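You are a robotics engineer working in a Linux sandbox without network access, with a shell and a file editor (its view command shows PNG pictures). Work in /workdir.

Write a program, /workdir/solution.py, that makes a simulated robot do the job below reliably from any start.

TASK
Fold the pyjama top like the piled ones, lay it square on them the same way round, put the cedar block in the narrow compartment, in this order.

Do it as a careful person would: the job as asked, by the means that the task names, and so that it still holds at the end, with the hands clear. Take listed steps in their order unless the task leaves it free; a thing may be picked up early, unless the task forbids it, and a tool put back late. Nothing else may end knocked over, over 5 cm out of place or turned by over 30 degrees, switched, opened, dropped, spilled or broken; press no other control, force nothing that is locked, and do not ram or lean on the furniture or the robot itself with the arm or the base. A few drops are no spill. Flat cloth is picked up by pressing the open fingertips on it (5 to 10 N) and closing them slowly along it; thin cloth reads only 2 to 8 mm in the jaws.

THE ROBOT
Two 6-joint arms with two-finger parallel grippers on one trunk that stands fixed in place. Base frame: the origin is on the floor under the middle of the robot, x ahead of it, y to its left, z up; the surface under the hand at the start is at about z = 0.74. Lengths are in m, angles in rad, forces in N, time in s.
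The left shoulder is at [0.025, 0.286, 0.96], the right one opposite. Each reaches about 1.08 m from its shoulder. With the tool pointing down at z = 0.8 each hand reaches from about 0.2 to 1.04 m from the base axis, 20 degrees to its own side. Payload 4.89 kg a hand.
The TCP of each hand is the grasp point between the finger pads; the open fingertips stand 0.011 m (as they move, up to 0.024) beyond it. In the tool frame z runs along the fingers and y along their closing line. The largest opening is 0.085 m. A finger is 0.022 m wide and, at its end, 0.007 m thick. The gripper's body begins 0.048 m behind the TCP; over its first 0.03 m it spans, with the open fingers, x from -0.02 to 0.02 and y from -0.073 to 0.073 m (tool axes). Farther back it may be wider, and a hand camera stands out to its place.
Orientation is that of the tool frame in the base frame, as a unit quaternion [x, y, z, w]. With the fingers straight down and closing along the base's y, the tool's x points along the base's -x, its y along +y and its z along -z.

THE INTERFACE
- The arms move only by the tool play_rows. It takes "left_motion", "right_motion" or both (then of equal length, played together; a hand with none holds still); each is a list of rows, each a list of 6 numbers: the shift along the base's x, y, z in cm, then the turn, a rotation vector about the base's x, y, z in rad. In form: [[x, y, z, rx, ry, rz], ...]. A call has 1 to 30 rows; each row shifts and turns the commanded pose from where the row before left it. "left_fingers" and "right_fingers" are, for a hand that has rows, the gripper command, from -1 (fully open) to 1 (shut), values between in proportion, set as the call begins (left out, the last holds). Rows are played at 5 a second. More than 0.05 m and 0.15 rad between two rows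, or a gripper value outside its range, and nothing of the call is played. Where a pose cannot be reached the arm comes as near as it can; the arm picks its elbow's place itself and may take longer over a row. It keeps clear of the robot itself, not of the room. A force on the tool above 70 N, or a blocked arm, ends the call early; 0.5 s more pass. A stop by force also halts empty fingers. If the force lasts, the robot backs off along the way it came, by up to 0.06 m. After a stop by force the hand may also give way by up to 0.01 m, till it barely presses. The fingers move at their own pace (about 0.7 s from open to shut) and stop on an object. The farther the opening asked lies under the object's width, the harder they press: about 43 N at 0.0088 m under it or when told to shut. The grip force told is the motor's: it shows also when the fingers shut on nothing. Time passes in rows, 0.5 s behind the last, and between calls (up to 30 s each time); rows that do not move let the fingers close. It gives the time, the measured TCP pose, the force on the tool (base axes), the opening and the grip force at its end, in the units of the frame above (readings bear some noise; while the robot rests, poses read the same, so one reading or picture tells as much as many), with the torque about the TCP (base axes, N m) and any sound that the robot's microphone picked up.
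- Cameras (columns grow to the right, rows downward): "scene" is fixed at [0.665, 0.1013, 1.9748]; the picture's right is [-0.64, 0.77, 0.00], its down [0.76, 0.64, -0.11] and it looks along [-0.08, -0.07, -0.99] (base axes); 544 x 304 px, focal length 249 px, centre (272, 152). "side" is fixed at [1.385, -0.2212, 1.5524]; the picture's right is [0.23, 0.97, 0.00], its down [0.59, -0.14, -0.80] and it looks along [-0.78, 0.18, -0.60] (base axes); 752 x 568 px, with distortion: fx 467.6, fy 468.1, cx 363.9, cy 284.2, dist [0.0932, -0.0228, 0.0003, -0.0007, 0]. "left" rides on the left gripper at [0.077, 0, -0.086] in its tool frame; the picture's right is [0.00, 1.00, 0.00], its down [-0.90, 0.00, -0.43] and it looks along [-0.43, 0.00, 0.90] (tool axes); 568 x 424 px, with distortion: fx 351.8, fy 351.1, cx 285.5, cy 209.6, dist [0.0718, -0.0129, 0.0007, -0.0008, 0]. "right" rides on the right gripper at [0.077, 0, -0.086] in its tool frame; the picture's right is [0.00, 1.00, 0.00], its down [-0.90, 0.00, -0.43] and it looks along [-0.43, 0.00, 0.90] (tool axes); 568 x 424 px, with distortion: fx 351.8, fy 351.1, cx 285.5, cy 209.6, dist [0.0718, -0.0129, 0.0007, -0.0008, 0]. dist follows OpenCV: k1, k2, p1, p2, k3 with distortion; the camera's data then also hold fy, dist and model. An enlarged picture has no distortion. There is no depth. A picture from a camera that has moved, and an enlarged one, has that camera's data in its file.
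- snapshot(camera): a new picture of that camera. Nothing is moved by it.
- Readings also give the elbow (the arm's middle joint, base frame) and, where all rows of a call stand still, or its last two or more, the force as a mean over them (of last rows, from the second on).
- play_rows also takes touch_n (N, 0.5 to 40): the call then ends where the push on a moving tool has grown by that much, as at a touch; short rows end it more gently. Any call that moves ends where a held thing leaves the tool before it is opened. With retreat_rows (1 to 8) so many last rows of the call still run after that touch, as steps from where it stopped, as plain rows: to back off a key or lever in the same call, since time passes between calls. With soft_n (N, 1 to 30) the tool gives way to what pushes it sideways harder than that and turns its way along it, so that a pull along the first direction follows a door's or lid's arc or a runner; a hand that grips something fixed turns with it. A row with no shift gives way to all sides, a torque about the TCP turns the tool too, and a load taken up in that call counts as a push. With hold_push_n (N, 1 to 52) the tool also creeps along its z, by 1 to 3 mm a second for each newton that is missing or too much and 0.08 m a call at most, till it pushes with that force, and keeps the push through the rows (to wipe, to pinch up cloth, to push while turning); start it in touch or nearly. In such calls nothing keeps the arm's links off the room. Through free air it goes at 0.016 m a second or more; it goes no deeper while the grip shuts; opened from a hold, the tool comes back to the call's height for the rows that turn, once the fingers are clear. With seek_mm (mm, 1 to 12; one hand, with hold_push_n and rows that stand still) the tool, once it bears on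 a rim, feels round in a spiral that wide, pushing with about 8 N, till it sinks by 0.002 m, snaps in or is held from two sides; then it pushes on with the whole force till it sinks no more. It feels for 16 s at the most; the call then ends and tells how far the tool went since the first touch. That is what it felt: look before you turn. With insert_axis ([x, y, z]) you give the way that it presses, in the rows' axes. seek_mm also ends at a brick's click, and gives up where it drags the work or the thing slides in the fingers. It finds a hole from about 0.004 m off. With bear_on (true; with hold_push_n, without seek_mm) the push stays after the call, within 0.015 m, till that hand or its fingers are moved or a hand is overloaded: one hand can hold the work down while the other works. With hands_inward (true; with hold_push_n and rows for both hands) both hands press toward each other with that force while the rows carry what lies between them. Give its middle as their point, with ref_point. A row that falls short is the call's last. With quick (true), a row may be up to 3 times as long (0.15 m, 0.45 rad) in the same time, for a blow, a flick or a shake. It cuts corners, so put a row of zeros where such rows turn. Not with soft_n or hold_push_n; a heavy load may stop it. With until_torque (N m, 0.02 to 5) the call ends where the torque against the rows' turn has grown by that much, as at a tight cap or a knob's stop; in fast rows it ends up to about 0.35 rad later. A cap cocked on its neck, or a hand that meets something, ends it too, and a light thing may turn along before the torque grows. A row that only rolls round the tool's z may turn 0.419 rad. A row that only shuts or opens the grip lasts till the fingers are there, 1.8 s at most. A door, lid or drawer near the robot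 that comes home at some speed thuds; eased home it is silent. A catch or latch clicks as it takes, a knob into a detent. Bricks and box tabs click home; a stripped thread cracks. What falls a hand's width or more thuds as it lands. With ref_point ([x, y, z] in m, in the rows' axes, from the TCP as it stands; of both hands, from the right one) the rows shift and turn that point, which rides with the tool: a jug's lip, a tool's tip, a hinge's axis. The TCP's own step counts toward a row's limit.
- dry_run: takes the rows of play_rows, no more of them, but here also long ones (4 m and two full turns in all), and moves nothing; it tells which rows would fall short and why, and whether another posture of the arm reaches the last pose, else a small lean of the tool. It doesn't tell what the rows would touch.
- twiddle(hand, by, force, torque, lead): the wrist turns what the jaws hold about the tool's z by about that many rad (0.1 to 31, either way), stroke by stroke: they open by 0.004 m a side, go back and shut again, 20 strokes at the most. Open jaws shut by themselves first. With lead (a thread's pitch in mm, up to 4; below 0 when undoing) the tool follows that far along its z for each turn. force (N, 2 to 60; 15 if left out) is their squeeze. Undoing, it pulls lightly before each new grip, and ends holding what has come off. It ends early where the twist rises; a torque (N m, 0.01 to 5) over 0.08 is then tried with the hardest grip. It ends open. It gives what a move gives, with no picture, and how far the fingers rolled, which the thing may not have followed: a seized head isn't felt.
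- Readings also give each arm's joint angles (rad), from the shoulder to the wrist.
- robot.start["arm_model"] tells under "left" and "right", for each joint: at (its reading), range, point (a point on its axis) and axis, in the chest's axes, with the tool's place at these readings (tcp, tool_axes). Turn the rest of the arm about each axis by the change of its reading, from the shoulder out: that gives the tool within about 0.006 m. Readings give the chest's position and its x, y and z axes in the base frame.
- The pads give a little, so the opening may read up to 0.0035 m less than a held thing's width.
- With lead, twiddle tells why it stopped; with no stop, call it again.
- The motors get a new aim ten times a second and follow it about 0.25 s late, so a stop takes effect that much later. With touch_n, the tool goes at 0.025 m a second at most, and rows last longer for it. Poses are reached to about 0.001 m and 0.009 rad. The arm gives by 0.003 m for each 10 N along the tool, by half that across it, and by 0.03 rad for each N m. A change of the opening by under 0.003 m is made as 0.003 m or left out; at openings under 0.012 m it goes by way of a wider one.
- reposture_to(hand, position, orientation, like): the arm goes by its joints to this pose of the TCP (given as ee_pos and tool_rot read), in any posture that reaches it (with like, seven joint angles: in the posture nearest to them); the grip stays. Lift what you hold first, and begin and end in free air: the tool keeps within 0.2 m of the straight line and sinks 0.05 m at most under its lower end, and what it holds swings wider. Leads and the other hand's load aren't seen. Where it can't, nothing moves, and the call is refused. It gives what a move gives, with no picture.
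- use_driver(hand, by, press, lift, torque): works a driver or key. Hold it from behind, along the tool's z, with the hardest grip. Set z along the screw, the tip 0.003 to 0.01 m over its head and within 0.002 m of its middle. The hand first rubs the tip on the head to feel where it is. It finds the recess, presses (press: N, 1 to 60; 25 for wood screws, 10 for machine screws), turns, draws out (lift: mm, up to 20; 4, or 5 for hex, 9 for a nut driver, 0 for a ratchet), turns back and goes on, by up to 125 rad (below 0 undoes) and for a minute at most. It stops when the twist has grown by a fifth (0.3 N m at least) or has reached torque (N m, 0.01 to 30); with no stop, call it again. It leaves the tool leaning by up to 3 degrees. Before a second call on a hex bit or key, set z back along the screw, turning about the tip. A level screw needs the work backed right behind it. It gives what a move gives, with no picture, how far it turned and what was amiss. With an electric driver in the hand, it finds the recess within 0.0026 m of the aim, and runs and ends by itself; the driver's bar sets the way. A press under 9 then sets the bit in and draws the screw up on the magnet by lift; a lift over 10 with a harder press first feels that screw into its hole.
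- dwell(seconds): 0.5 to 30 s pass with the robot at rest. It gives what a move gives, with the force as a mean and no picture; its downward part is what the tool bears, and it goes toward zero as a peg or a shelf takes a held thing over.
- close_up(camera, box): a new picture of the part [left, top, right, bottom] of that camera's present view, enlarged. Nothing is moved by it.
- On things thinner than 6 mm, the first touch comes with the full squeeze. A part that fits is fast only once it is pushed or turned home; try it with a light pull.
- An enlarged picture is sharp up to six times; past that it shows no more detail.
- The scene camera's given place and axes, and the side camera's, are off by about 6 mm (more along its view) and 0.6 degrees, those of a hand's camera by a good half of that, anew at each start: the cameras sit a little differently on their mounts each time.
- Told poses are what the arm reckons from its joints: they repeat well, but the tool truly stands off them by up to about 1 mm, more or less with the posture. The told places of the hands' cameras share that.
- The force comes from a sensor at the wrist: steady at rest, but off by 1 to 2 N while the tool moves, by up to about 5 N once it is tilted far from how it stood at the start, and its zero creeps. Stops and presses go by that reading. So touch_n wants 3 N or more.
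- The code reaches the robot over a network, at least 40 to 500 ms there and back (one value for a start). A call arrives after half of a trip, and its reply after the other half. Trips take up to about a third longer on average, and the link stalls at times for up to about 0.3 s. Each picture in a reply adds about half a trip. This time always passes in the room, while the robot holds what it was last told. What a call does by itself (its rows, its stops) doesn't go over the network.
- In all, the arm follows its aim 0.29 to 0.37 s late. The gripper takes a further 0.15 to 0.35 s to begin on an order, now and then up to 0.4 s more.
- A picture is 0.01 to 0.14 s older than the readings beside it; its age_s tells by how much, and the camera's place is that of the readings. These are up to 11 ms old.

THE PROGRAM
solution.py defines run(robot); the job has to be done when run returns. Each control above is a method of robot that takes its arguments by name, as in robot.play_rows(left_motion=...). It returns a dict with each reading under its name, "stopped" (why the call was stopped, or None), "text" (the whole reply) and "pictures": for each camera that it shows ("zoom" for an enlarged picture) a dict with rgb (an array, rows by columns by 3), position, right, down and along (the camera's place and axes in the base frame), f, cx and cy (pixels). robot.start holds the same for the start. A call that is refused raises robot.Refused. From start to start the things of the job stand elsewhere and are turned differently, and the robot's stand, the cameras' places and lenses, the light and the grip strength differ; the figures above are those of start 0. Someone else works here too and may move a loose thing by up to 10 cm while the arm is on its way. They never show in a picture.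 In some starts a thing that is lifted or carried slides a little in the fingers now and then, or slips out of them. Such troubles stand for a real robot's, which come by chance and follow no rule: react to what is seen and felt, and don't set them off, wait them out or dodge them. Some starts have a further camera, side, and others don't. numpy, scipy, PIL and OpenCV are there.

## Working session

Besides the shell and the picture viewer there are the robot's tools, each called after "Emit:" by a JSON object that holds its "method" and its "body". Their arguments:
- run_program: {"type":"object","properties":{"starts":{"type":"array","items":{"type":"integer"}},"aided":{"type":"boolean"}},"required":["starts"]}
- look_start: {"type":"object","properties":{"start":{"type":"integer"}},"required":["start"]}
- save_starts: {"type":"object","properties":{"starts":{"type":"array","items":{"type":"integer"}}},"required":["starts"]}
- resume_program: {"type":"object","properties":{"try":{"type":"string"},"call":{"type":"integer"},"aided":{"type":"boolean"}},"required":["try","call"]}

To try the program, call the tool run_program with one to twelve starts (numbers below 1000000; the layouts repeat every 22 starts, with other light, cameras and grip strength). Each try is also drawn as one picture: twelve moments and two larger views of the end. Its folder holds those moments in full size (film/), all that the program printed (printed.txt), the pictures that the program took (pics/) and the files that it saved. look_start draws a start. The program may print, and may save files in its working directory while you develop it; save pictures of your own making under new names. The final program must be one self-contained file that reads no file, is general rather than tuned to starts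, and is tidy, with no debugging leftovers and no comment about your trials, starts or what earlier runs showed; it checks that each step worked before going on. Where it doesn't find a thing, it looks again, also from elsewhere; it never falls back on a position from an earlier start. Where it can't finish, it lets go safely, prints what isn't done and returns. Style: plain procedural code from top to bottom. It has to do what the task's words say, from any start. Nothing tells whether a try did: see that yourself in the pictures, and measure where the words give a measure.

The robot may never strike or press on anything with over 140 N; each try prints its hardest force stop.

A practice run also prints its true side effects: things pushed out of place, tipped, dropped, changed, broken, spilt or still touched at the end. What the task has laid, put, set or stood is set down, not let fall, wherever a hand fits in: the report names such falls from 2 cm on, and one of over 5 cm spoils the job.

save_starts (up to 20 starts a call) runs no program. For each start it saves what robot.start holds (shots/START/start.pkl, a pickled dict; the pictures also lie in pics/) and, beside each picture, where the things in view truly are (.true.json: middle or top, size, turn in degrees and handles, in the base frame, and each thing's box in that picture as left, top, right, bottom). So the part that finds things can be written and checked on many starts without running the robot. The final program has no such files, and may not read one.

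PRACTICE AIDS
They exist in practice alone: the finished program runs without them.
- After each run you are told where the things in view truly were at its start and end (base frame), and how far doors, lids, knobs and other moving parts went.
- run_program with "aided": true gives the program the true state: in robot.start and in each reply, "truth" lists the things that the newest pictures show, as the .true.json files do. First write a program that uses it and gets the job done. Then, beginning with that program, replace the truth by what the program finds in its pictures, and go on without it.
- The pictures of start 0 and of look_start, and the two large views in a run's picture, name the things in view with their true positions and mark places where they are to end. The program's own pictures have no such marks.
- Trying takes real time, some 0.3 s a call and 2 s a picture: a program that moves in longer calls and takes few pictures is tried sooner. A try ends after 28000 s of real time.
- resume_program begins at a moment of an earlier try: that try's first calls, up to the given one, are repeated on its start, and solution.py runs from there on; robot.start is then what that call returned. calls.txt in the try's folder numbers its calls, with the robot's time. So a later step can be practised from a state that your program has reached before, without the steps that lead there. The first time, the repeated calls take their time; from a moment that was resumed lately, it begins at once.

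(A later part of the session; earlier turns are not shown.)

```bash
cd /workdir; cat src/10_head.py src/20_arm.py src/30_cam.py
```

```text
"""Fold the pyjama top, lay it on the pile and put the cedar block in the narrow compartment.

A hand's pose is the array [x, y, z, yaw, tilt_x, tilt_y]: the place of its fingertips, its turn
about the vertical, and its lean as a level rotation vector. A frame on the table is [x, y, angle].
"""
import itertools

import cv2
import numpy as np
from scipy import ndimage
from scipy.optimize import least_squares
from scipy.spatial.transform import Rotation

HANDS = ("left", "right")
SIDE = {"left": 1.0, "right": -1.0}
OTHER = {"left": "right", "right": "left"}
TABLE_Z = 0.74
TIP = 0.026             # the shut fingertips stand this far beyond the TCP
OPEN = 0.085
RAISED = np.array([0, 0, 0.11, 0, 0, 0])
DOWN = Rotation.from_quat([0, 1, 0, 0])

state = {}              # the robot, its last reading and what has been found out so far


class Failed(Exception):
    """A step did not work."""


def say(text):
    print(f"{state['reading']['time']:6.1f} s  {text}")


# ---------------------------------------------------------------- plane geometry

def unit(v):
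    v = np.asarray(v, float)
    return v / np.maximum(np.linalg.norm(v, axis=-1, keepdims=True), 1e-9)


def heading(v):
    return np.arctan2(v[1], v[0])


def direction(angle):
    return np.stack([np.cos(angle), np.sin(angle)], -1)


def wrap(angle, period=2 * np.pi):
    return (angle + period / 2) % period - period / 2


def to_table(frame, points):
    """Points given in a frame, as table coordinates."""
    c, s = np.cos(frame[2]), np.sin(frame[2])
    return np.asarray(points, float) @ np.array([[c, s], [-s, c]]) + frame[:2]


def to_frame(frame, points):
    c, s = np.cos(frame[2]), np.sin(frame[2])
    return (np.asarray(points, float) - frame[:2]) @ np.array([[c, -s], [s, c]])


def frames_agree(first, second, distance, angle):
    return np.linalg.norm(first[:2] - second[:2]) < distance and abs(wrap(first[2] - second[2])) < angle


def at_height(points, z):
    points = np.asarray(points, float)
    return np.concatenate([points, np.full(points.shape[:-1] + (1,), z)], -1)


def rectangle(x0, x1, y0, y1):
    return np.array([[x0, y0], [x1, y0], [x1, y1], [x0, y1]], float)


def along_line(corners, spacing, closed=False):
    """Evenly spaced points on a polyline."""
    corners = np.vstack([corners, corners[:1]]) if closed else np.asarray(corners, float)
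    run = np.r_[0, np.cumsum(np.linalg.norm(np.diff(corners, axis=0), axis=1))]
    at = np.linspace(0, run[-1], max(2, int(round(run[-1] / spacing)) + 1))
    points = np.stack([np.interp(at, run, c) for c in corners.T], -1)
    return points[:-1] if closed else points


# ---------------------------------------------------------------- the arms' geometry

UPPER_ARM, FOREARM, WRIST_SIDE, WRIST_LINK, TOOL_LENGTH = 0.425, 0.392, 0.127, 0.1, 0.242
FULL_STRETCH, WRIST_TURN = 0.795, 2.92


def shoulder(hand):
    return np.array([0.06, 0.42 * SIDE[hand], 0.96])


def nearer_hand(point):
    return min(HANDS, key=lambda h: np.linalg.norm(point[:2] - shoulder(h)[:2]))


def pose(xy, height, yaw=0.0, tilt=(0.0, 0.0)):
    """The pose with the fingertips that high over a point of the table."""
    return np.array([xy[0], xy[1], TABLE_Z + height, yaw, tilt[0], tilt[1]], float)


def pointing(way, angle):
    """The tilt that swings the fingers by an angle from straight down toward a level direction."""
    return angle * np.array([way[1], -way[0]])


def orientation(poses):
    poses = np.asarray(poses, float)
    turn = Rotation.from_rotvec(poses[..., 3:4] * [0, 0, 1.0])
    return Rotation.from_rotvec(at_height(poses[..., 4:], 0.0)) * turn * DOWN


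def measured_pose(hand):
    rotation = Rotation.from_quat(state["reading"][hand + "_tool_rot"])
    axis = rotation.apply([0, 0, 1.0])
    tilt = pointing(unit(axis[:2]), np.arccos(np.clip(-axis[2], -1, 1)))
    turn = Rotation.from_rotvec([*tilt, 0]).inv() * rotation * DOWN.inv()
    tip = np.asarray(state["reading"][hand + "_ee_pos"]) + TIP * axis
    found = np.r_[tip, turn.as_rotvec()[2], tilt]
    bearing = wrist_points(hand, found[None])[3][0]
    found[3] = bearing + wrap(found[3] - bearing)
    return found


def wrist_points(hand, poses):
    """The wrist's three joints, from the tool inward, and the bearing of the arm's plane."""
    axis = orientation(poses).apply([0, 0, 1.0])
    outer = poses[:, :3] - (TIP + TOOL_LENGTH) * axis
    offset = outer - shoulder(hand)
    radius = np.maximum(np.hypot(offset[:, 0], offset[:, 1]), WRIST_SIDE)
    bearing = np.arctan2(offset[:, 1], offset[:, 0]) + SIDE[hand] * np.arcsin(WRIST_SIDE / radius)
    normal = at_height(direction(bearing + np.pi / 2), 0.0)
    middle = outer - WRIST_LINK * unit(np.cross(axis, normal))
    return outer, middle, middle + SIDE[hand] * WRIST_SIDE * normal, bearing


def stretch(hand, poses):
    return np.linalg.norm(wrist_points(hand, poses)[2] - shoulder(hand), axis=1)


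def strain(hand, poses):
    """For each pose: 1 if the arm would have to stretch too far, -1 if to fold too tightly, else 0."""
    _, _, inner, bearing = wrist_points(hand, poses)
    span = inner - shoulder(hand)
    inward, low = np.maximum(-SIDE[hand] * bearing, 0), np.clip(2 - span[:, 2] / 0.1, 0, 1)
    cramped = (span[:, :2] * direction(bearing)).sum(1) < 0.1 + low * (0.075 + 0.07 * inward)
    return 1.0 * (np.linalg.norm(span, axis=1) > FULL_STRETCH) - cramped


def lean_to_reach(hand, poses):
    """The poses, each leaning outward or inward no more than it must to be reached."""
    poses = np.array(poses, float)
    outward = unit(poses[:, :2] - shoulder(hand)[:2])
    for _ in range(110):
        sense = strain(hand, poses)
        if not sense.any():
            break
        poses[:, 4:] += 0.01 * sense[:, None] * outward[:, ::-1] * [1, -1]
    return poses


def spare_reach(hand, xy, height, lean):
    """How much farther the arm could stretch when it puts its fingertips there at that lean."""
    radius = np.linalg.norm(np.asarray(xy) - shoulder(hand)[:2], axis=-1)
    length = TIP + TOOL_LENGTH
    out = np.sqrt(np.maximum(radius ** 2 - WRIST_SIDE ** 2, 0))
    out = out - length * np.sin(lean) - WRIST_LINK * np.cos(lean)
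    up = TABLE_Z + height + length * np.cos(lean) - WRIST_LINK * np.sin(lean) - shoulder(hand)[2]
    return np.minimum(FULL_STRETCH - np.hypot(out, up), radius - 0.27)


def arm_spheres(hand, poses):
    """Spheres that cover the arm in each pose: centres (pose, sphere, 3) and radii."""
    outer, middle, inner, _ = wrist_points(hand, poses)
    span = inner - shoulder(hand)
    length = np.clip(np.linalg.norm(span, axis=1, keepdims=True), 0.1, UPPER_ARM + FOREARM - 1e-4)
    foot = (UPPER_ARM ** 2 - FOREARM ** 2 + length ** 2) / (2 * length)
    up = unit([0, 0, 1.0] - unit(span) * unit(span)[:, 2:])
    elbow = shoulder(hand) + foot * unit(span) + np.sqrt(UPPER_ARM ** 2 - foot ** 2) * up
    beside = unit(middle - inner) * 0.135
    tool = np.array([[0, 0, 0.01, 0.025], [0, 0.03, -0.02, 0.022], [0, -0.03, -0.02, 0.022],
                     [0, 0.045, -0.06, 0.028], [0, -0.045, -0.06, 0.028], [0.08, 0, -0.09, 0.035]]
                    + [[0, 0, -z, 0.047] for z in np.arange(0.09, 0.30, 0.04)])
    axes = orientation(poses).as_matrix()
    tcp = poses[:, :3] - TIP * axes[:, :, 2]
    centres, radii = [tcp[:, None] + np.einsum("pij,sj->psi", axes, tool[:, :3])], list(tool[:, 3])
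    for a, b, last, count, radius in ((outer, middle, 1.4, 4, 0.047), (middle, inner, 1.2, 4, 0.05),
                                      (inner, elbow, 1.0, 9, 0.055), (elbow, elbow + beside, 1.0, 3, 0.07)):
        centres.append(a[:, None] + np.linspace(0, last, count)[:, None] * (b - a)[:, None])
        radii += [radius] * count
    return np.concatenate(centres, 1), np.array(radii)


def arm_gap(paths):
    """The least distance between the two arms along their paths; a hand with none stands still."""
    (a, ra), (b, rb) = (arm_spheres(h, paths[h] if h in paths else measured_pose(h)[None]) for h in HANDS)
    return (np.linalg.norm(a[:, :, None] - b[:, None], axis=-1) - ra[:, None] - rb).min()


def sample_paths(waypoints, step=0.045, turn=0.13):
    """Poses one row apart along each hand's waypoints, the first and the last included."""
    paths = {h: [lean_to_reach(h, w[:1])] for h, w in waypoints.items()}
    for k in range(1, len(next(iter(waypoints.values())))):
        share = np.linspace(0, 1, 41)[:, None]
        fine = {h: lean_to_reach(h, w[k - 1] + share * (w[k] - w[k - 1])) for h, w in waypoints.items()}
        steps = np.array([np.diff(f, axis=0) for f in fine.values()])
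        angle = np.linalg.norm(steps[..., 3:], axis=-1)
        cost = np.maximum((np.linalg.norm(steps[..., :3], axis=-1) + TIP * angle) / step, angle / turn)
        run = np.r_[0, np.cumsum(cost.max(0) + 1e-6)]
        at = np.linspace(0, run[-1], int(np.ceil(run[-1])) + 1)[1:]
        for h, f in fine.items():
            paths[h].append(np.stack([np.interp(at, run, c) for c in f.T], -1))
    return {h: np.vstack(p) for h, p in paths.items()}


def ease(waypoints):
    """The smallest margin, in metres, that the waypoints leave in reach, wrist turn and clearance."""
    paths = sample_paths(waypoints, step=0.06, turn=0.3)
    margins = [arm_gap(paths)] if len(paths) == 2 else []
    for hand, path in paths.items():
        twist = np.abs(path[:, 3] - wrist_points(hand, path)[3]).max()
        margins += [0.2 * (WRIST_TURN - twist), 10 * (FULL_STRETCH + 0.01 - stretch(hand, path).max())]
    return min(margins)


# ---------------------------------------------------------------- moving

def opening(hand):
    return state["reading"][hand + "_grip_width"]


def holds_cloth(hand):
    return state["shut"][hand] and opening(hand) > 0.0007


def play(rows, fingers=None, **options):
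    for hand in rows:
        options[hand + "_motion"] = np.asarray(rows[hand], float).tolist()
        if fingers and hand in fingers:
            options[hand + "_fingers"] = float(np.clip(1 - 2 * fingers[hand] / OPEN, -1, 1))
            state["shut"][hand] = fingers[hand] == 0
    try:
        state["reading"] = state["robot"].play_rows(**options)
    except state["robot"].Refused as refusal:
        raise Failed(f"a move was refused: {refusal}")
    return state["reading"]["stopped"]


def hold_still(hands, rows=1, fingers=None, **options):
    return play({h: np.zeros((rows, 6)) for h in hands}, fingers, **options)


def move(goals, step=0.045, turn=0.13, fingers=None, **options):
    """Take each hand through its list of poses. Only a touch that was asked for may stop it."""
    waypoints = {h: np.vstack([measured_pose(h), g]) for h, g in goals.items()}
    paths = sample_paths(waypoints, step, turn)
    if arm_gap({h: p[1:] for h, p in paths.items()}) < min(-0.012, arm_gap({}) - 0.002):
        raise Failed("the arms would meet")
    rows = {}
    for hand, path in paths.items():
        path[0] = waypoints[hand][0]
        rotations = orientation(path)
        tcp = path[:, :3] - TIP * rotations.apply([0, 0, 1.0])
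        rows[hand] = np.hstack([100 * np.diff(tcp, axis=0), (rotations[1:] * rotations[:-1].inv()).as_rotvec()])
    for first in range(0, len(rows[hand]), 30):
        stopped = play({h: r[first:first + 30] for h, r in rows.items()}, fingers, **options)
        if stopped and "touch_n" in options and "as was asked" in stopped:
            return True
        if stopped:
            raise Failed(stopped)
    if max(np.linalg.norm(measured_pose(h)[:3] - p[-1, :3]) for h, p in paths.items()) > 0.02:
        raise Failed("a hand fell short of its goal")
    return False


def shifted(hand, x=0.0, y=0.0, z=0.0):
    return measured_pose(hand) + [x, y, z, 0, 0, 0]


def rest_pose(hand):
    return pose((0.38, 0.5 * SIDE[hand]), 0.4)


def travel(goals, fingers=None):
    """Bring empty hands to poses in free air, in an order in which the arms keep apart."""
    now = {h: measured_pose(h) for h in HANDS}
    rest = {h: rest_pose(h) for h in HANDS}
    final = {h: goals.get(h, now[h]) for h in HANDS}
    idle = {h: goals.get(h, rest[h]) for h in HANDS}
    routes = [[final], [idle]]
    for hand in HANDS:
        other = OTHER[hand]
        routes += [[{hand: idle[hand], other: now[other]}, idle],
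                   [{hand: now[hand], other: rest[other]}, {hand: idle[hand], other: rest[other]}, idle]]
    routes.append([rest, idle])
    best, best_gap = None, -1.0
    for route in routes:
        paths = sample_paths({h: np.array([now[h]] + [leg[h] for leg in route]) for h in HANDS}, 0.06, 0.3)
        gap = arm_gap(paths)
        if gap > best_gap + 0.005:
            best, best_gap = route, gap
        if gap > 0.03:
            break
    moving = [h for h in HANDS if h in goals or any(leg[h] is not now[h] for leg in best)]
    move({h: [leg[h] for leg in best] for h in moving}, fingers=fingers)


# ---------------------------------------------------------------- cameras

MAP_CELL = 0.002
MAP_ORIGIN = np.array([0.05, -0.95])
MAP_SHAPE = (660, 950)
# What one open finger hides from its hand's camera, in that camera's normalised coordinates.
FINGER_SHADE = np.array([[0.31, 0.13], [0.47, 0.13], [0.56, 0.18], [0.68, 0.33], [0.9, 0.46],
                         [0.9, 0.7], [0.44, 0.7], [0.29, 0.29]])


def mounted(picture, correction):
    """A hand camera's place and axes (columns: right, down, along) after a correction of its mount."""
    axes = np.stack([picture["right"], picture["down"], picture["along"]], 1)
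    return picture["position"] + axes @ correction[:3], axes @ Rotation.from_rotvec(correction[3:]).as_matrix()


def camera_of(picture):
    return mounted(picture, state["mounts"].get(picture["camera"], np.zeros(6)))


def lens_of(picture):
    matrix = np.array([[picture["f"], 0, picture["cx"] - 0.5],
                       [0, picture.get("fy", picture["f"]), picture["cy"] - 0.5], [0, 0, 1.0]])
    return matrix, np.asarray(picture.get("dist", np.zeros(5)), float)


def project(picture, points):
    """Pixel coordinates of points in the base frame."""
    place, axes = camera_of(picture)
    local = (np.asarray(points, np.float32) - place.astype(np.float32)) @ axes.astype(np.float32)
    depth = np.maximum(local[..., 2], 1e-3)
    x, y = local[..., 0] / depth, local[..., 1] / depth
    matrix, (k1, k2, p1, p2, k3) = lens_of(picture)
    r2 = np.minimum(x * x + y * y, 2.0)
    gain = 1 + r2 * (k1 + r2 * (k2 + r2 * k3))
    x, y = x * gain + 2 * p1 * x * y + p2 * (r2 + 2 * x * x), y * gain + 2 * p2 * x * y + p1 * (r2 + 2 * y * y)
    return np.stack([matrix[0, 0] * x + matrix[0, 2], matrix[1, 1] * y + matrix[1, 2]], -1).astype(np.float32)


def sight_lines(picture, pixels):
    """Unit directions, in the camera's own axes, of the rays through pixels."""
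    flat = cv2.undistortPoints(np.asarray(pixels, np.float64).reshape(-1, 1, 2), *lens_of(picture))
    return unit(at_height(flat[:, 0], 1.0))


def tagged(picture, camera):
    """The picture with its camera's name and a mask of the pixels that the robot does not hide."""
    picture = dict(picture, camera=camera)
    height, width = picture["rgb"].shape[:2]
    place, axes = camera_of(picture)
    pixels = np.stack(np.meshgrid(np.arange(1.5, width, 4), np.arange(1.5, height, 4)), -1)
    rays = sight_lines(picture, pixels) @ axes.T
    hidden = np.zeros(len(rays), bool)
    for hand in set(HANDS) - {camera}:
        centres, radii = arm_spheres(hand, measured_pose(hand)[None])
        offsets = centres[0] - place
        tangent = np.sqrt(np.maximum((offsets ** 2).sum(1) - (radii + 0.012) ** 2, 1e-6))
        hidden |= (rays @ offsets.T > tangent).any(1)
    clear = cv2.resize((~hidden).reshape(pixels.shape[:2]).astype(np.uint8), (width, height))
    for mirror in (1, -1) if camera in HANDS else ():
        shade = FINGER_SHADE * [mirror, 1] * picture["f"] + [picture["cx"], picture["cy"]]
        cv2.fillPoly(clear, [shade.astype(np.int32)], 0)
    picture["clear"] = clear
    return picture


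def snapshot(camera):
    return tagged(state["robot"].snapshot(camera=camera)["pictures"][camera], camera)


def view_pose(hand, target, distance, turn=0.0, slant=0.1):
    """The pose from which a hand's camera has a point in the middle of its unhidden view.

    The line of sight is turned from the arm's bearing and slants from the vertical, more so if it must."""
    yaw = heading(target[:2] - shoulder(hand)[:2]) + turn
    ahead = direction(yaw)
    for slant in np.arange(slant, 0.9, 0.03):
        view = np.r_[0, 0, 0, yaw, pointing(ahead, slant - 0.235)]
        camera = np.asarray(target) - distance * np.r_[np.sin(slant) * ahead, -np.cos(slant)]
        view[:3] = camera + orientation(view).apply([-0.077, 0, 0.086 + TIP])
        if stretch(hand, view[None])[0] < FULL_STRETCH or abs(turn) > 0.8:
            break
    return view


def look_at(target, distance, turn=0.0):
    """A picture of a point from above, by the nearer hand."""
    hand = nearer_hand(target)
    travel({hand: view_pose(hand, target, distance, turn)}, {hand: OPEN})
    return snapshot(hand)


def map_points():
    return MAP_ORIGIN + MAP_CELL * np.stack(np.indices(MAP_SHAPE), -1)


def map_cells(points):
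    return (np.asarray(points) - MAP_ORIGIN) / MAP_CELL


def map_values(image, points):
    cells = np.moveaxis(map_cells(points), -1, 0)
    return ndimage.map_coordinates(image, cells, order=1, mode="nearest", output=float)


def map_polygon(corners):
    mask = np.zeros(MAP_SHAPE, np.uint8)
    cv2.fillPoly(mask, [np.round(16 * map_cells(corners)[:, ::-1]).astype(np.int32)], 1, shift=4)
    return mask > 0


def signed_distance(mask):
    """Distance to the mask's outline in metres: positive inside, negative outside."""
    inside, outside = (cv2.distanceTransform(m.astype(np.uint8), cv2.DIST_L2, cv2.DIST_MASK_PRECISE)
                       for m in (mask, ~mask))
    return MAP_CELL * (inside - outside + np.where(mask, -0.5, 0.5))


def rectified(picture, points):
    """The picture's colours at a grid of points in the base frame, and where it shows them."""
    pixels = project(picture, points)
    colours = cv2.remap(picture["rgb"], pixels, None, cv2.INTER_LINEAR, borderMode=cv2.BORDER_REPLICATE)
    return colours.astype(np.float32), cv2.remap(picture["clear"], pixels, None, cv2.INTER_NEAREST) > 0


def tints(colours, camera):
    """Redness and yellowness, as log ratios of channels, over those of the table in that camera."""
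    logs = np.log(colours + 4.0)
    ratios = np.stack([logs[..., 0] - logs[..., 1], logs[..., 1] - logs[..., 2]], -1)
    return ratios - state["table_tint"].get(camera, 0.0)


def top_view(pictures, z=TABLE_Z + 0.002):
    """The pictures blended into maps of the level z: redness, yellowness, brightness and coverage."""
    points = at_height(map_points(), z).astype(np.float32)
    total, weights = np.zeros(MAP_SHAPE + (3,), np.float32), np.zeros(MAP_SHAPE, np.float32)
    for picture in pictures:
        colours, shown = rectified(picture, points)
        offset = points - camera_of(picture)[0].astype(np.float32)
        steep = offset[..., 2] ** 2 / (offset ** 2).sum(-1)
        inset = cv2.distanceTransform(shown.astype(np.uint8), cv2.DIST_L2, 3)
        weight = np.minimum(inset / 10, 1) * steep ** 8
        green = colours[..., 1] / np.median(picture["rgb"][::4, ::4, 1][picture["clear"][::4, ::4] > 0])
        total += weight[..., None] * np.dstack([tints(colours, picture["camera"]), green])
        weights += weight
    red, yellow, bright = np.moveaxis(total / np.maximum(weights, 1e-12)[..., None], -1, 0)
    return {"red": red, "yellow": yellow, "bright": bright, "seen": weights > 1e-9}


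def calibrate(hand, pictures):
    """Correct the hand camera's mount so that the rays to points seen in several pictures meet."""
    sift = cv2.SIFT_create(nfeatures=900, contrastThreshold=0.012)
    features = []
    for picture in pictures:
        clear = cv2.erode(picture["clear"], np.ones((15, 15), np.uint8))
        keys, descriptors = sift.detectAndCompute(cv2.cvtColor(picture["rgb"], cv2.COLOR_RGB2GRAY), clear)
        if len(keys) > 10:
            features.append((picture, sight_lines(picture, [k.pt for k in keys]), descriptors))
    pairs = []
    for (first, rays_a, a), (second, rays_b, b) in itertools.combinations(features, 2):
        matches = [m for m, n in cv2.BFMatcher().knnMatch(a, b, k=2) if m.distance < 0.8 * n.distance]
        if matches:
            pairs.append((first, second, rays_a[[m.queryIdx for m in matches]], rays_b[[m.trainIdx for m in matches]]))
    if not pairs:
        return

    def misses(correction):
        gaps = []
        for first, second, rays_a, rays_b in pairs:
            (place_a, axes_a), (place_b, axes_b) = mounted(first, correction), mounted(second, correction)
            gaps.append(unit(np.cross(rays_a @ axes_a.T, rays_b @ axes_b.T)) @ (place_b - place_a))
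        return np.concatenate(gaps)

    correction, spread = np.zeros(6), np.repeat([0.003, 0.005], 3)
    for scale in (0.006, 0.003, 0.0015, 0.001, 0.001):
        weight = np.exp(-0.5 * (misses(correction) / (1.5 * scale)) ** 2) / (2 * scale)
        correction = least_squares(lambda c: np.r_[weight * misses(c), c / spread], correction, x_scale=spread).x
    agreeing = int((np.abs(misses(correction)) < 0.0012).sum())
    if agreeing >= 30:
        state["mounts"][hand] = correction
    say(f"{hand} camera: {agreeing} points agree on its mount")
    dbg('mount', hand, correction * 1000, len(misses(correction)), (np.abs(misses(0*correction)) < 0.0012).sum()) #DBG
```

```bash
cd /workdir; cat src/40_find.py src/50_shape.py src/55_hold.py
```

```text
# ---------------------------------------------------------------- finding the things

def regions(mask, least_area):
    """The mask's connected regions of at least that area, the largest first."""
    count, labels, stats, _ = cv2.connectedComponentsWithStats(mask.astype(np.uint8), connectivity=4)
    order = 1 + np.argsort(-stats[1:, cv2.CC_STAT_AREA])
    return [labels == k for k in order if stats[k, cv2.CC_STAT_AREA] * MAP_CELL ** 2 >= least_area]


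def opened(mask, size):
    kernel = cv2.getStructuringElement(cv2.MORPH_ELLIPSE, (size, size))
    return cv2.morphologyEx(mask.astype(np.uint8), cv2.MORPH_OPEN, kernel) > 0


def mask_points(mask):
    return MAP_ORIGIN + MAP_CELL * np.argwhere(mask)


def bounding_box(points):
    """The smallest rectangle round the points: its frame, x along the long side, and its size."""
    centre, size, degrees = cv2.minAreaRect(np.asarray(points, np.float32))
    angle = np.radians(degrees) + (np.pi / 2 if size[1] > size[0] else 0)
    return np.r_[centre, wrap(angle, np.pi)], np.array(sorted(size, reverse=True))


def box_corners(frame, size, margin=0.0):
    x, y = np.asarray(size) / 2 + margin
    return to_table(frame, rectangle(-x, x, -y, y))


def learn_table_tint(picture):
    """Take the commonest tint in front of the robot as that of the table."""
    grid = np.stack(np.meshgrid(np.arange(0.5, 0.9, 0.004), np.arange(-0.4, 0.4, 0.004)), -1)
    colours, shown = rectified(picture, at_height(grid, TABLE_Z))
    state["table_tint"].pop(picture["camera"], None)
    values = tints(colours, picture["camera"])[shown]
    plain = values[values[:, 1] < np.percentile(values[:, 1], 30) + 0.12]
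    state["table_tint"][picture["camera"]] = np.median(plain, axis=0).astype(np.float32)


def find_things(view):
    """The table and the rough places of the tray, the block and the loose top in a view from above."""
    red, yellow = (cv2.GaussianBlur(view[k], (0, 0), 1.0) for k in ("red", "yellow"))
    bare = opened(view["seen"] & (red < 0.11) & (np.abs(yellow) < 0.25) & (view["bright"] > 0.3), 7)
    tables = regions(bare, 0.2)
    if not tables:
        return {}
    found = {"table": bounding_box(mask_points(tables[0]))}
    on_table = map_polygon(box_corners(*found["table"], -0.006))
    for blob in regions(opened(on_table & view["seen"] & (red + yellow > 0.3), 5), 0.0012):
        area = blob.sum() * MAP_CELL ** 2
        cloth = (yellow[blob] > 0.5).mean()
        wood = (opened(blob & (yellow < 0.45), 9)).sum() * MAP_CELL ** 2
        if area < 0.008 and np.median(red[blob]) > 0.42 and cloth < 0.5:
            found.setdefault("block", bounding_box(mask_points(blob)))
        elif area > 0.04 and wood > 0.008 and cloth > 0.2:
            frame, size = bounding_box(mask_points(blob))
            frame[2] += np.pi * (to_frame(frame, mask_points(blob & (yellow > 0.5)).mean(0))[0] < 0)
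            found.setdefault("tray", (frame, size))
        elif area > 0.012 and cloth > 0.6:
            found.setdefault("top", bounding_box(mask_points(blob)))
    return found


def look_round(wanted=("table", "tray", "block", "top")):
    """Look over the whole table, from more places while a wanted thing is missing."""
    pictures = []
    for x, y, yaw in ((0.3, 0.3, 0.0), (0.58, 0.33, 0.0), (0.55, 0.2, 0.9), (0.6, 0.5, -0.9), (0.35, 0.55, 0.3)):
        travel({h: pose((x, y * SIDE[h]), 0.46, yaw * SIDE[h]) for h in HANDS}, {h: OPEN for h in HANDS})
        pictures += [snapshot(h) for h in HANDS]
        if len(pictures) < 4:
            continue
        for picture in pictures[2:4]:
            learn_table_tint(picture)
        view = top_view(pictures, TABLE_Z + 0.01)
        found = find_things(view)
        dump('round', pictures); dbg(found); show('round', view, [box_corners(*b) for b in found.values()]) #DBG
        if all(name in found for name in wanted):
            state.update({name: found[name] for name in wanted})
            return
    raise Failed("could not find the " + ", ".join(name for name in wanted if name not in found))


def calibrate_cameras():
    """Each hand looks from several sides at the tray or at the top, whichever is on its side."""
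    tray_hand = max(HANDS, key=lambda h: SIDE[h] * (state["tray"][0][1] - state["top"][0][1]))
    targets = {tray_hand: state["tray"][0][:2], OTHER[tray_hand]: state["top"][0][:2]}
    pictures = {h: [] for h in HANDS}
    for turn, distance, slant in ((-1.1, 0.36, 0.3), (-0.4, 0.42, 0.55), (0.2, 0.34, 0.15), (1.1, 0.38, 0.35)):
        travel({h: view_pose(h, at_height(t, TABLE_Z + 0.03), distance, turn, slant) for h, t in targets.items()})
        for hand in HANDS:
            pictures[hand].append(snapshot(hand))
    dump('calib', pictures) #DBG
    for hand in HANDS:
        calibrate(hand, pictures[hand])


def map_free_space():
    free = map_polygon(box_corners(*state["table"]))
    for name, margin in (("tray", 0.0), ("block", 0.01)):
        free &= ~map_polygon(box_corners(*state[name], margin))
    state["room"] = signed_distance(free)


def without_tray(picture):
    """The picture with the tray and its pile marked as hidden."""
    corners = box_corners(*state["tray"], 0.004)
    outline = project(picture, np.vstack([at_height(corners, TABLE_Z + z) for z in (0.0, 0.05)]))
    clear = picture["clear"].copy()
    cv2.fillConvexPoly(clear, cv2.convexHull(np.clip(outline, -5000, 5000).astype(np.int32)), 0)
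    return dict(picture, clear=clear)


def cloth_in(pictures, z=TABLE_Z + 0.003):
    """The loose top in these pictures: its outline as a map, where its print shows, and if it is all in view."""
    view = top_view([without_tray(p) for p in pictures], z)
    on_table = map_polygon(box_corners(*state["table"], -0.002))
    yellow = view["seen"] & on_table & (view["yellow"] > 0.34) & (view["red"] < view["yellow"])
    blobs = regions(opened(yellow, 3), 0.008)
    if not blobs:
        return None
    level = np.median(view["bright"][blobs[0]])
    white = view["seen"] & ~yellow & (view["bright"] > max(1.12 * level, 1.22)) & (view["red"] < 0.25)
    white &= signed_distance(blobs[0]) > -0.025
    solid = ndimage.binary_fill_holes(cv2.morphologyEx((blobs[0] | opened(white, 3)).astype(np.uint8),
                                                       cv2.MORPH_CLOSE, np.ones((3, 3), np.uint8)))
    mask = regions(solid, 0.008)[0]
    depth = cv2.GaussianBlur(signed_distance(mask), (0, 0), 0.8)
    rim = (depth < 0) & (depth > -0.006) & (state["room"] > 0.02)
    points = mask_points(mask)
    contour = max(cv2.findContours(mask.astype(np.uint8), cv2.RETR_EXTERNAL, cv2.CHAIN_APPROX_NONE)[0], key=len)
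    return {"mask": mask, "depth": depth, "points": points, "centre": points.mean(0), "view": view,
            "outline": MAP_ORIGIN + MAP_CELL * contour[:, 0, ::-1], "area": mask.sum() * MAP_CELL ** 2,
            "print": opened(white & mask, 3), "whole": (rim & ~view["seen"]).sum() < 20, "pictures": pictures}


def find_top():
    """Where the loose top lies. If it is nowhere on the free table, it is fetched from the tray."""
    try:
        look_round(("top",))
    except Failed:
        lift_off_tray()
        look_round(("top",))
    return state["top"][0][:2]


def look_at_top(near, height=0.003):
    """Look with both hands at the loose top, which should lie near that point."""
    pictures = []
    for attempt in range(4):
        goals = {}
        for hand in HANDS:
            spot = np.array([np.clip(near[0] - 0.11 - 0.06 * (attempt % 2), 0.3, 0.72), near[1] + 0.15 * SIDE[hand]])
            if spare_reach(hand, spot, 0.43, 0.12) > 0:
                goals[hand] = pose(spot, 0.43)
        if len(goals) < 2:
            hand = nearer_hand(near)
            goals = {hand: view_pose(hand, at_height(near, TABLE_Z), 0.56, (0.0, 0.6, -0.6, 0.0)[attempt], 0.2)}
        travel(goals, {h: OPEN for h in goals})
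        pictures += [snapshot(h) for h in goals]
        cloth = cloth_in(pictures, TABLE_Z + height)
        if cloth is None:
            near, pictures = find_top(), []
            continue
        dump('top', pictures) #DBG
        if cloth["whole"]:
            break
        near = cloth["centre"]
    if cloth is None:
        raise Failed("the top is not to be seen")
    return cloth


# ---------------------------------------------------------------- the top's shape

# One half of the top lying flat. x runs from the tips of the collar toward the hem, y sideways.
HALF_OUTLINE = np.array([[0.018, 0.0], [0.0145, 0.028], [0.0, 0.051], [0.012, 0.063], [0.021, 0.08], [0.047, 0.14],
                         [0.112, 0.246], [0.196, 0.194], [0.187, 0.158], [0.42, 0.155], [0.42, 0.0]])
OUTLINE = np.vstack([HALF_OUTLINE[::-1] * [1, -1], HALF_OUTLINE[1:-1]])
COLLAR = along_line(np.vstack([HALF_OUTLINE[4:0:-1] * [1, -1], HALF_OUTLINE[:5]]), 0.003)
COLLAR_TIP, CUFF, HEM_CORNER = HALF_OUTLINE[[2, 6, 9]]
SHOULDER = np.array([0.057, 0.155])
LENGTH = HEM_CORNER[0]
BOTH_SIDES = np.array([[1, 1], [1, -1]])


def fit_line(depth, line, frame, scale=0.002):
    """Shift and turn the frame until the line given in it lies on the outline of a depth map."""
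    return least_squares(lambda f: map_values(depth, to_table(f, line)), frame, loss="cauchy",
                         f_scale=scale, x_scale=[0.01, 0.01, 0.1], max_nfev=30).x


def collar_misfit(cloth, frame, line):
    collar, neck, shoulders = (map_values(cloth["depth"], to_table(frame, points))
                               for points in (line, [[0.06, 0]], [0.042, 0.128] * BOTH_SIDES))
    return np.abs(collar).mean() + max(0, 0.02 - neck[0]) + 0.2 * max(0, np.abs(shoulders).max() - 0.018)


def find_collar(cloth, expected=None, tolerance=0.0027):
    """The top's frame, if its collar and both its shoulders show in the outline, near where they are expected."""
    outline = along_line(cloth["outline"], 0.004, closed=True)
    guesses = [np.r_[(a + b) / 2, heading(b - a) + turn] for turn in (np.pi / 2, -np.pi / 2)
               for a, b in zip(np.roll(outline, 14, 0), np.roll(outline, -14, 0))]
    fits = [(1.0, None)]
    guesses = [g for g in guesses if expected is None or frames_agree(g, expected, 0.055, 0.6)]
    for guess in sorted(guesses, key=lambda g: collar_misfit(cloth, g, COLLAR))[:12]:
        for line in (COLLAR * [1, width] for width in (0.93, 1.0, 1.08)):
            frame = fit_line(cloth["depth"], line, guess)
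            covered = cloth["mask"][map_polygon(to_table(frame, OUTLINE))]
            stray = max(0, 0.95 - covered.sum() / cloth["mask"].sum())
            if expected is None or frames_agree(frame, expected, 0.055, 0.3):
                fits.append((collar_misfit(cloth, frame, line) + 0.01 * stray - 0.005 * (covered.mean() - 0.45), frame))
    misfit, frame = min(fits, key=lambda fit: fit[0])
    cloth['misfit'] = misfit #DBG
    return frame if misfit < tolerance else None


def shoulder_points(cloth, frame):
    """The outer ends of the shoulders: where the outline has led equally far from the collar's tips."""
    outline = to_frame(frame, cloth["outline"])
    points = []
    for mirror in BOTH_SIDES:
        reach = np.linalg.norm(outline - COLLAR_TIP * mirror, axis=1) - np.linalg.norm(SHOULDER - COLLAR_TIP)
        points.append(outline[np.argmin(5 * np.abs(reach) + np.linalg.norm(outline - SHOULDER * mirror, axis=1))])
    return to_table(frame, points)


def shows_front(cloth, frame):
    """Whether the print or the seam of the front's deep neckline is to be seen."""
    across = np.linspace(-0.036, 0.036, 25)
    neckline = np.stack([0.061 - 14 * across ** 2, across], -1)
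    shades = np.array([map_values(cloth["view"]["bright"], to_table(frame, neckline + [shift, 0]))
                       for shift in np.arange(-0.008, 0.017, 0.002)])
    seam = np.median(shades[4:] / shades[:-4], axis=1).max()
    chest = map_polygon(to_table(frame, rectangle(0.08, 0.24, -0.08, 0.08)))
    printed = (cloth["print"] & chest).sum() * MAP_CELL ** 2
    dbg('seam %.3f print %.4f' % (seam, printed)) #DBG
    return printed > 0.0003 or (seam > 1.09 and cloth["area"] < 0.12)


def outermost(cloth, frame, way, x_range=(-1.0, 1.0)):
    """The point of the outline, in the frame, that lies farthest in a direction."""
    outline = to_frame(frame, cloth["outline"])
    outline = outline[(outline[:, 0] > x_range[0]) & (outline[:, 0] < x_range[1])]
    if not len(outline):
        raise Failed("the top is not where it was")
    extent = outline @ way
    return outline[extent > extent.max() - 0.002].mean(0)


def hem_corners(cloth, frame):
    return np.array([outermost(cloth, frame, way) for way in BOTH_SIDES])


def cuffs(cloth, frame):
    return np.array([outermost(cloth, frame, way, (0.0, 0.22)) for way in BOTH_SIDES * [-0.1, 1]])


def squared(cloth, collar):
    """The frame at the collar whose x runs through the middle of the hem."""
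    return collar + [0, 0, heading(hem_corners(cloth, collar).mean(0))]


def flaw_of(cloth, collar, leniency):
    """What keeps the top from counting as spread out on its bed, front down, or None."""
    frame = squared(cloth, collar)
    hem, sleeves = hem_corners(cloth, frame), np.abs(cuffs(cloth, frame)[:, 1])
    body = map_polygon(to_table(frame, rectangle(0.06, LENGTH - 0.025, -0.135, 0.135)))
    gaps = map_values(cloth["depth"], to_table(collar, COLLAR))
    dbg('body', hem.ravel(), 'cuffs', cuffs(cloth, frame).ravel(), 'skew %.3f' % (frame[2] - collar[2]), 'cover %.3f' % cloth["mask"][body].mean(), 'gaps %.1f %.1f' % (1000 * gaps.min(), 1000 * gaps.max())) #DBG
    checks = {"its front is up": not shows_front(cloth, frame),
              "it is not drawn out": hem[:, 0].mean() > LENGTH - 0.015 and cloth["mask"][body].mean() > 0.98,
              "its collar is curled": np.abs(gaps).max() < 0.006 + 0.001 * leniency,
              "its hem is not spread": hem[0, 1] - hem[1, 1] > 0.275,
              "it lies askew": abs(hem[0, 0] - hem[1, 0]) < 0.036 and abs(frame[2] - collar[2]) < 0.11 + 0.01 * leniency,
              "a sleeve is not spread": sleeves.min() > 0.2 - 0.005 * leniency,
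              "it is off its bed": frames_agree(frame, state["bed"], 0.07, 0.25)}
    return next((flaw for flaw, fine in checks.items() if not fine), None)


def find_hem(cloth, expected=None):
    """The ends of a straight edge between two corners that is as long as the hem, and not where the collar should be."""
    outline = along_line(cloth["outline"], 0.004, closed=True)
    before, after = (unit(np.roll(outline, k, 0) - outline) for k in (12, -12))
    convex = map_values(cloth["depth"], outline + 0.02 * (before + after)) > 0
    sharpness = np.where(convex, (before * after).sum(1), -1)
    corners = outline[(sharpness > -0.55) & (sharpness == ndimage.maximum_filter1d(sharpness, 17, mode="wrap"))]
    if expected is not None:
        corners = corners[to_frame(expected, corners)[:, 0] > 0.19]
    edges = [(0.014, None)]
    for ends in map(np.array, itertools.combinations(corners, 2)):
        length = np.linalg.norm(ends[0] - ends[1])
        if 0.21 < length < 0.34 and cloth["area"] > 0.055:
            gap = np.abs(map_values(cloth["depth"], np.linspace(*ends, 30))).mean()
            edges.append((gap + 0.05 * abs(length - 0.3), ends))
    return min(edges, key=lambda edge: edge[0])[1]


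def farthest_ends(cloth, last_held=()):
    """The two points of the outline that lie farthest apart, by preference others than were held last."""
    hull = cv2.convexHull(cloth["outline"].astype(np.float32))[:, 0].astype(float)
    fresh = np.min([np.linalg.norm(hull - point, axis=1) for point in last_held] + [np.full(len(hull), 0.1)], axis=0)
    merit = np.linalg.norm(hull[:, None] - hull, axis=-1) + 0.3 * np.maximum(fresh[:, None], fresh)
    return hull[list(np.unravel_index(merit.argmax(), merit.shape))]


def apex(cloth, ends):
    """The point of the outline that lies farthest from the line between two ends."""
    across = to_frame(np.r_[ends[0], heading(ends[1] - ends[0])], cloth["outline"])[:, 1]
    return cloth["outline"][np.abs(across).argmax()]

# ---------------------------------------------------------------- taking hold of cloth

EDGE_PINCH = 0.024      # openings with which the fingertips are set on an edge, on an end and on a fold
END_PINCH = 0.032
FOLD_PINCH = 0.04
WIDER = (0.0, 0.006, 0.014)     # added to these in one try after another
FIRM_HOLD = 0.0014


def end_spot(cloth, end):
    """The spot nearest to an end at which both fingertips rest on cloth, and their closing direction."""
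    pads = np.array([[s * (END_PINCH / 2 + d), w] for s in (-1, 1) for d in (0.0, 0.006) for w in (-0.008, 0, 0.008)])
    places = cloth["points"][np.linalg.norm(cloth["points"] - end, axis=1) < 0.07]
    crowding = np.maximum(0.03 - map_values(state["room"], places), 0)
    options = []
    for closing in np.arange(0, np.pi, np.pi / 12):
        cover = np.clip(map_values(cloth["depth"], places[:, None] + to_table([0, 0, closing], pads)), -0.01, 0.002)
        cost = np.linalg.norm(places - end, axis=1) - 6 * cover.mean(1) + 2 * crowding
        spot, hand = places[cost.argmin()], nearer_hand(end)
        options.append((cost.min() + 0.3 * lean_cost(grip_pose(hand, spot, 0, closing + np.pi / 2)), spot, closing))
    return min(options, key=lambda option: option[0])[1:]


def edge_spot(cloth, point, outward, inset=0.011):
    """The spot a little inside the cloth's edge on a line through a point."""
    steps = np.arange(-0.05, 0.05, 0.001)
    inside = steps[map_values(cloth["depth"], point + steps[:, None] * outward) > 0]
    if not len(inside):
        raise Failed("no cloth where it was expected")
    return point + (inside.max() - inset) * outward


def yaws_for(closing):
    """The yaws at which the fingers close along that direction."""
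    yaw = wrap(closing - np.pi / 2, np.pi)
    return [yaw, yaw - np.copysign(np.pi, yaw)]


def grip_pose(hand, spot, height, yaw, least_lean=0.0):
    """A pose for gripping. Where it must lean to reach, it does so with both fingertips level if it can."""
    way = direction(yaw) * np.copysign(1, direction(yaw) @ (spot - shoulder(hand)[:2]))
    poses = np.array([pose(spot, height + 0.011 * np.sin(lean), yaw, pointing(way, lean))
                      for lean in np.arange(least_lean, 0.55, 0.02)])
    spans = np.maximum(stretch(hand, poses), FULL_STRETCH - 0.002)
    return lean_to_reach(hand, poses[spans.argmin()][None])[0]


def lean_cost(grip):
    """A cost for a grip's lean, high where it lifts one fingertip above the other."""
    return 0.1 * np.linalg.norm(grip[4:]) + 0.7 * abs(grip[4:] @ direction(grip[3]))


def grip_choices(hand, spot, closing, height):
    """Poses with which a hand can pinch at a spot, each with a cost that grows with its lean and its turn."""
    choices = []
    for turn, lean in itertools.product((0.0, 0.5, -0.5, 0.9, -0.9), (0.0, 0.3)):
        for yaw in yaws_for(closing + turn):
            grip = grip_pose(hand, spot, height, yaw, lean)
            choices.append((lean_cost(grip) + 0.002 * abs(yaw) + 0.06 * abs(turn), grip))
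    return choices


def two_hand_grips(spots, closings, plans, height=0.0):
    """Share two spots between the hands and choose their grips so that a plan is easiest to carry out.

    plans(grips, order) yields each hand's further poses with a cost; order tells which spot each hand has.
    Returns the best plan's score, its grips and its further poses."""
    pairs, best = [], (-0.4, None, None)
    for order in ({"left": 0, "right": 1}, {"left": 1, "right": 0}):
        if min(spare_reach(h, spots[k], height, 0.5) for h, k in order.items()) > -0.02:
            choices = (grip_choices(h, spots[k], closings[k], height) for h, k in order.items())
            pairs += [(a + b, {"left": left, "right": right}, order) for (a, left), (b, right) in itertools.product(*choices)]
    for cost, grips, order in sorted(pairs, key=lambda pair: pair[0])[:200]:
        if 0.04 - cost < best[0]:
            break
        room = ease({h: np.array([g + RAISED, g]) for h, g in grips.items()})
        for further, extra in plans(grips, order) if room > 0.004 else ():
            if min(room, 0.04) - cost - extra > best[0]:
                margin = ease({h: np.vstack([grips[h], further[h], further[h][-1] + RAISED]) for h in HANDS})
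                score = min(margin, room, 0.04) - cost - extra
                if margin > 0.004 and score > best[0]:
                    best = score, grips, further
    if best[1] is None:
        raise Failed("the two spots cannot be held at once")
    dbg('grips', [best[0]], 0, best[1]) #DBG
    return best


def check_hold(hands):
    if not all(holds_cloth(h) for h in hands):
        raise Failed("the fingers hold no cloth")


def close_on_cloth(grips, width):
    """Press the open fingertips on the cloth at these poses, close them and lift them a little."""
    hands = list(grips)
    if any(state["shut"][h] for h in hands):
        hold_still(hands, 1, {h: width for h in hands})
    move({h: [g + [0, 0, 0.004, 0, 0, 0]] for h, g in grips.items()}, step=0.04)
    for _ in range(9):
        before = {h: measured_pose(h)[2] for h in hands}
        hold_still(hands, 3, hold_push_n=7)
        if all(before[h] - measured_pose(h)[2] < 0.006 or state["reading"][h + "_contact_force"][2] > 3 for h in hands):
            break
    hs('pressed', hands) #DBG
    hold_still(hands, 3, {h: 0.0 for h in hands}, hold_push_n=7)
    hs('pinched', hands) #DBG
    play({h: [[0, 0, 0.75, 0, 0, 0]] * 2 + [[0] * 6] * 2 for h in hands})
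    hs('lifted', hands) #DBG


def pinch(grips, width):
    """Take hold of the cloth at these poses. A hand that gets too little tries again, opened wider."""
    travel({h: g + RAISED for h, g in grips.items()}, {h: width for h in grips})
    pending = grips
    for wider in WIDER:
        close_on_cloth(pending, width + wider)
        pending = {h: g for h, g in grips.items() if opening(h) < FIRM_HOLD}
        if not pending:
            break
    check_hold(grips)


def let_go(hands, away=(0.0, 0.0), width=0.022):
    """Open the fingers and leave the cloth, upward and a little to one side."""
    hold_still(hands, 1, {h: width for h in hands})
    away = np.asarray(away, float)
    move({h: [shifted(h, *(0.02 * away), 0.02), shifted(h, *(0.03 * away), 0.11)] for h in hands})


def put_down():
    """Lower whatever cloth the hands still hold to the free table and let it go."""
    holding = [h for h in HANDS if holds_cloth(h)]
    low = [h for h in HANDS if h not in holding and measured_pose(h)[2] < TABLE_Z + 0.1]
    if low:
        let_go(low, width=max(0.022, *(opening(h) for h in low)))
    if not holding:
        return
    if len(holding) == 1:
        move({OTHER[holding[0]]: [rest_pose(OTHER[holding[0]])]})
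    places = {h: measured_pose(h) for h in holding}
    middle = np.mean([p[:2] for p in places.values()], axis=0)
    shift = np.zeros(2)
    if min(map_values(state["room"], [p[:2]])[0] for p in places.values()) < 0.12:
        shift = to_table(state["bed"], (LENGTH / 2, 0)) - middle
        height = max(0.65 - 0.15 * len(holding), *(p[2] - TABLE_Z for p in places.values()))
        move({h: [pose(p[:2], height, p[3]), pose(p[:2] + shift, height, p[3])] for h, p in places.items()})
    move({h: [pose(p[:2] + shift, 0.03, p[3])] for h, p in places.items()})
    let_go(holding)


def pull_taut(most):
    """Draw the hands apart until the cloth between them pulls, by that much at most."""
    apart = unit(measured_pose("left")[:2] - measured_pose("right")[:2])
    move({h: [shifted(h, *(SIDE[h] * apart * most / 2))] for h in HANDS}, step=0.005, touch_n=3)
    span = np.linalg.norm(measured_pose("left")[:2] - measured_pose("right")[:2])
    dbg('taut', span, [opening(h) for h in HANDS]) #DBG
    check_hold(HANDS)
    return span


def with_span(paths, span):
    """Both hands' poses, moved along the line between them so that they are that far apart."""
    middle = (paths["left"][:, :2] + paths["right"][:, :2]) / 2
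    return {h: np.hstack([middle + span / 2 * unit(p[:, :2] - middle), p[:, 2:]]) for h, p in paths.items()}


def line_turn(grips, frame, sides):
    """The turn that brings the line between the hands across a frame, the left hand on that side of it."""
    line = heading(grips["left"][:2] - grips["right"][:2])
    return wrap(frame[2] + (sides - 1) * np.pi / 2) - wrap(line - np.pi / 2)


def halfway(first, second):
    """The hands' poses half way between two pairs of poses, with the line between them kept at its length."""
    middle = {h: (first[h] + second[h]) / 2 for h in HANDS}
    line = middle["left"][:2] - middle["right"][:2]
    span = np.mean([np.linalg.norm(pair["left"][:2] - pair["right"][:2]) for pair in (first, second)])
    return {h: middle[h] + np.r_[SIDE[h] * (span * unit(line) - line) / 2, 0, 0, 0, 0] for h in HANDS}
```

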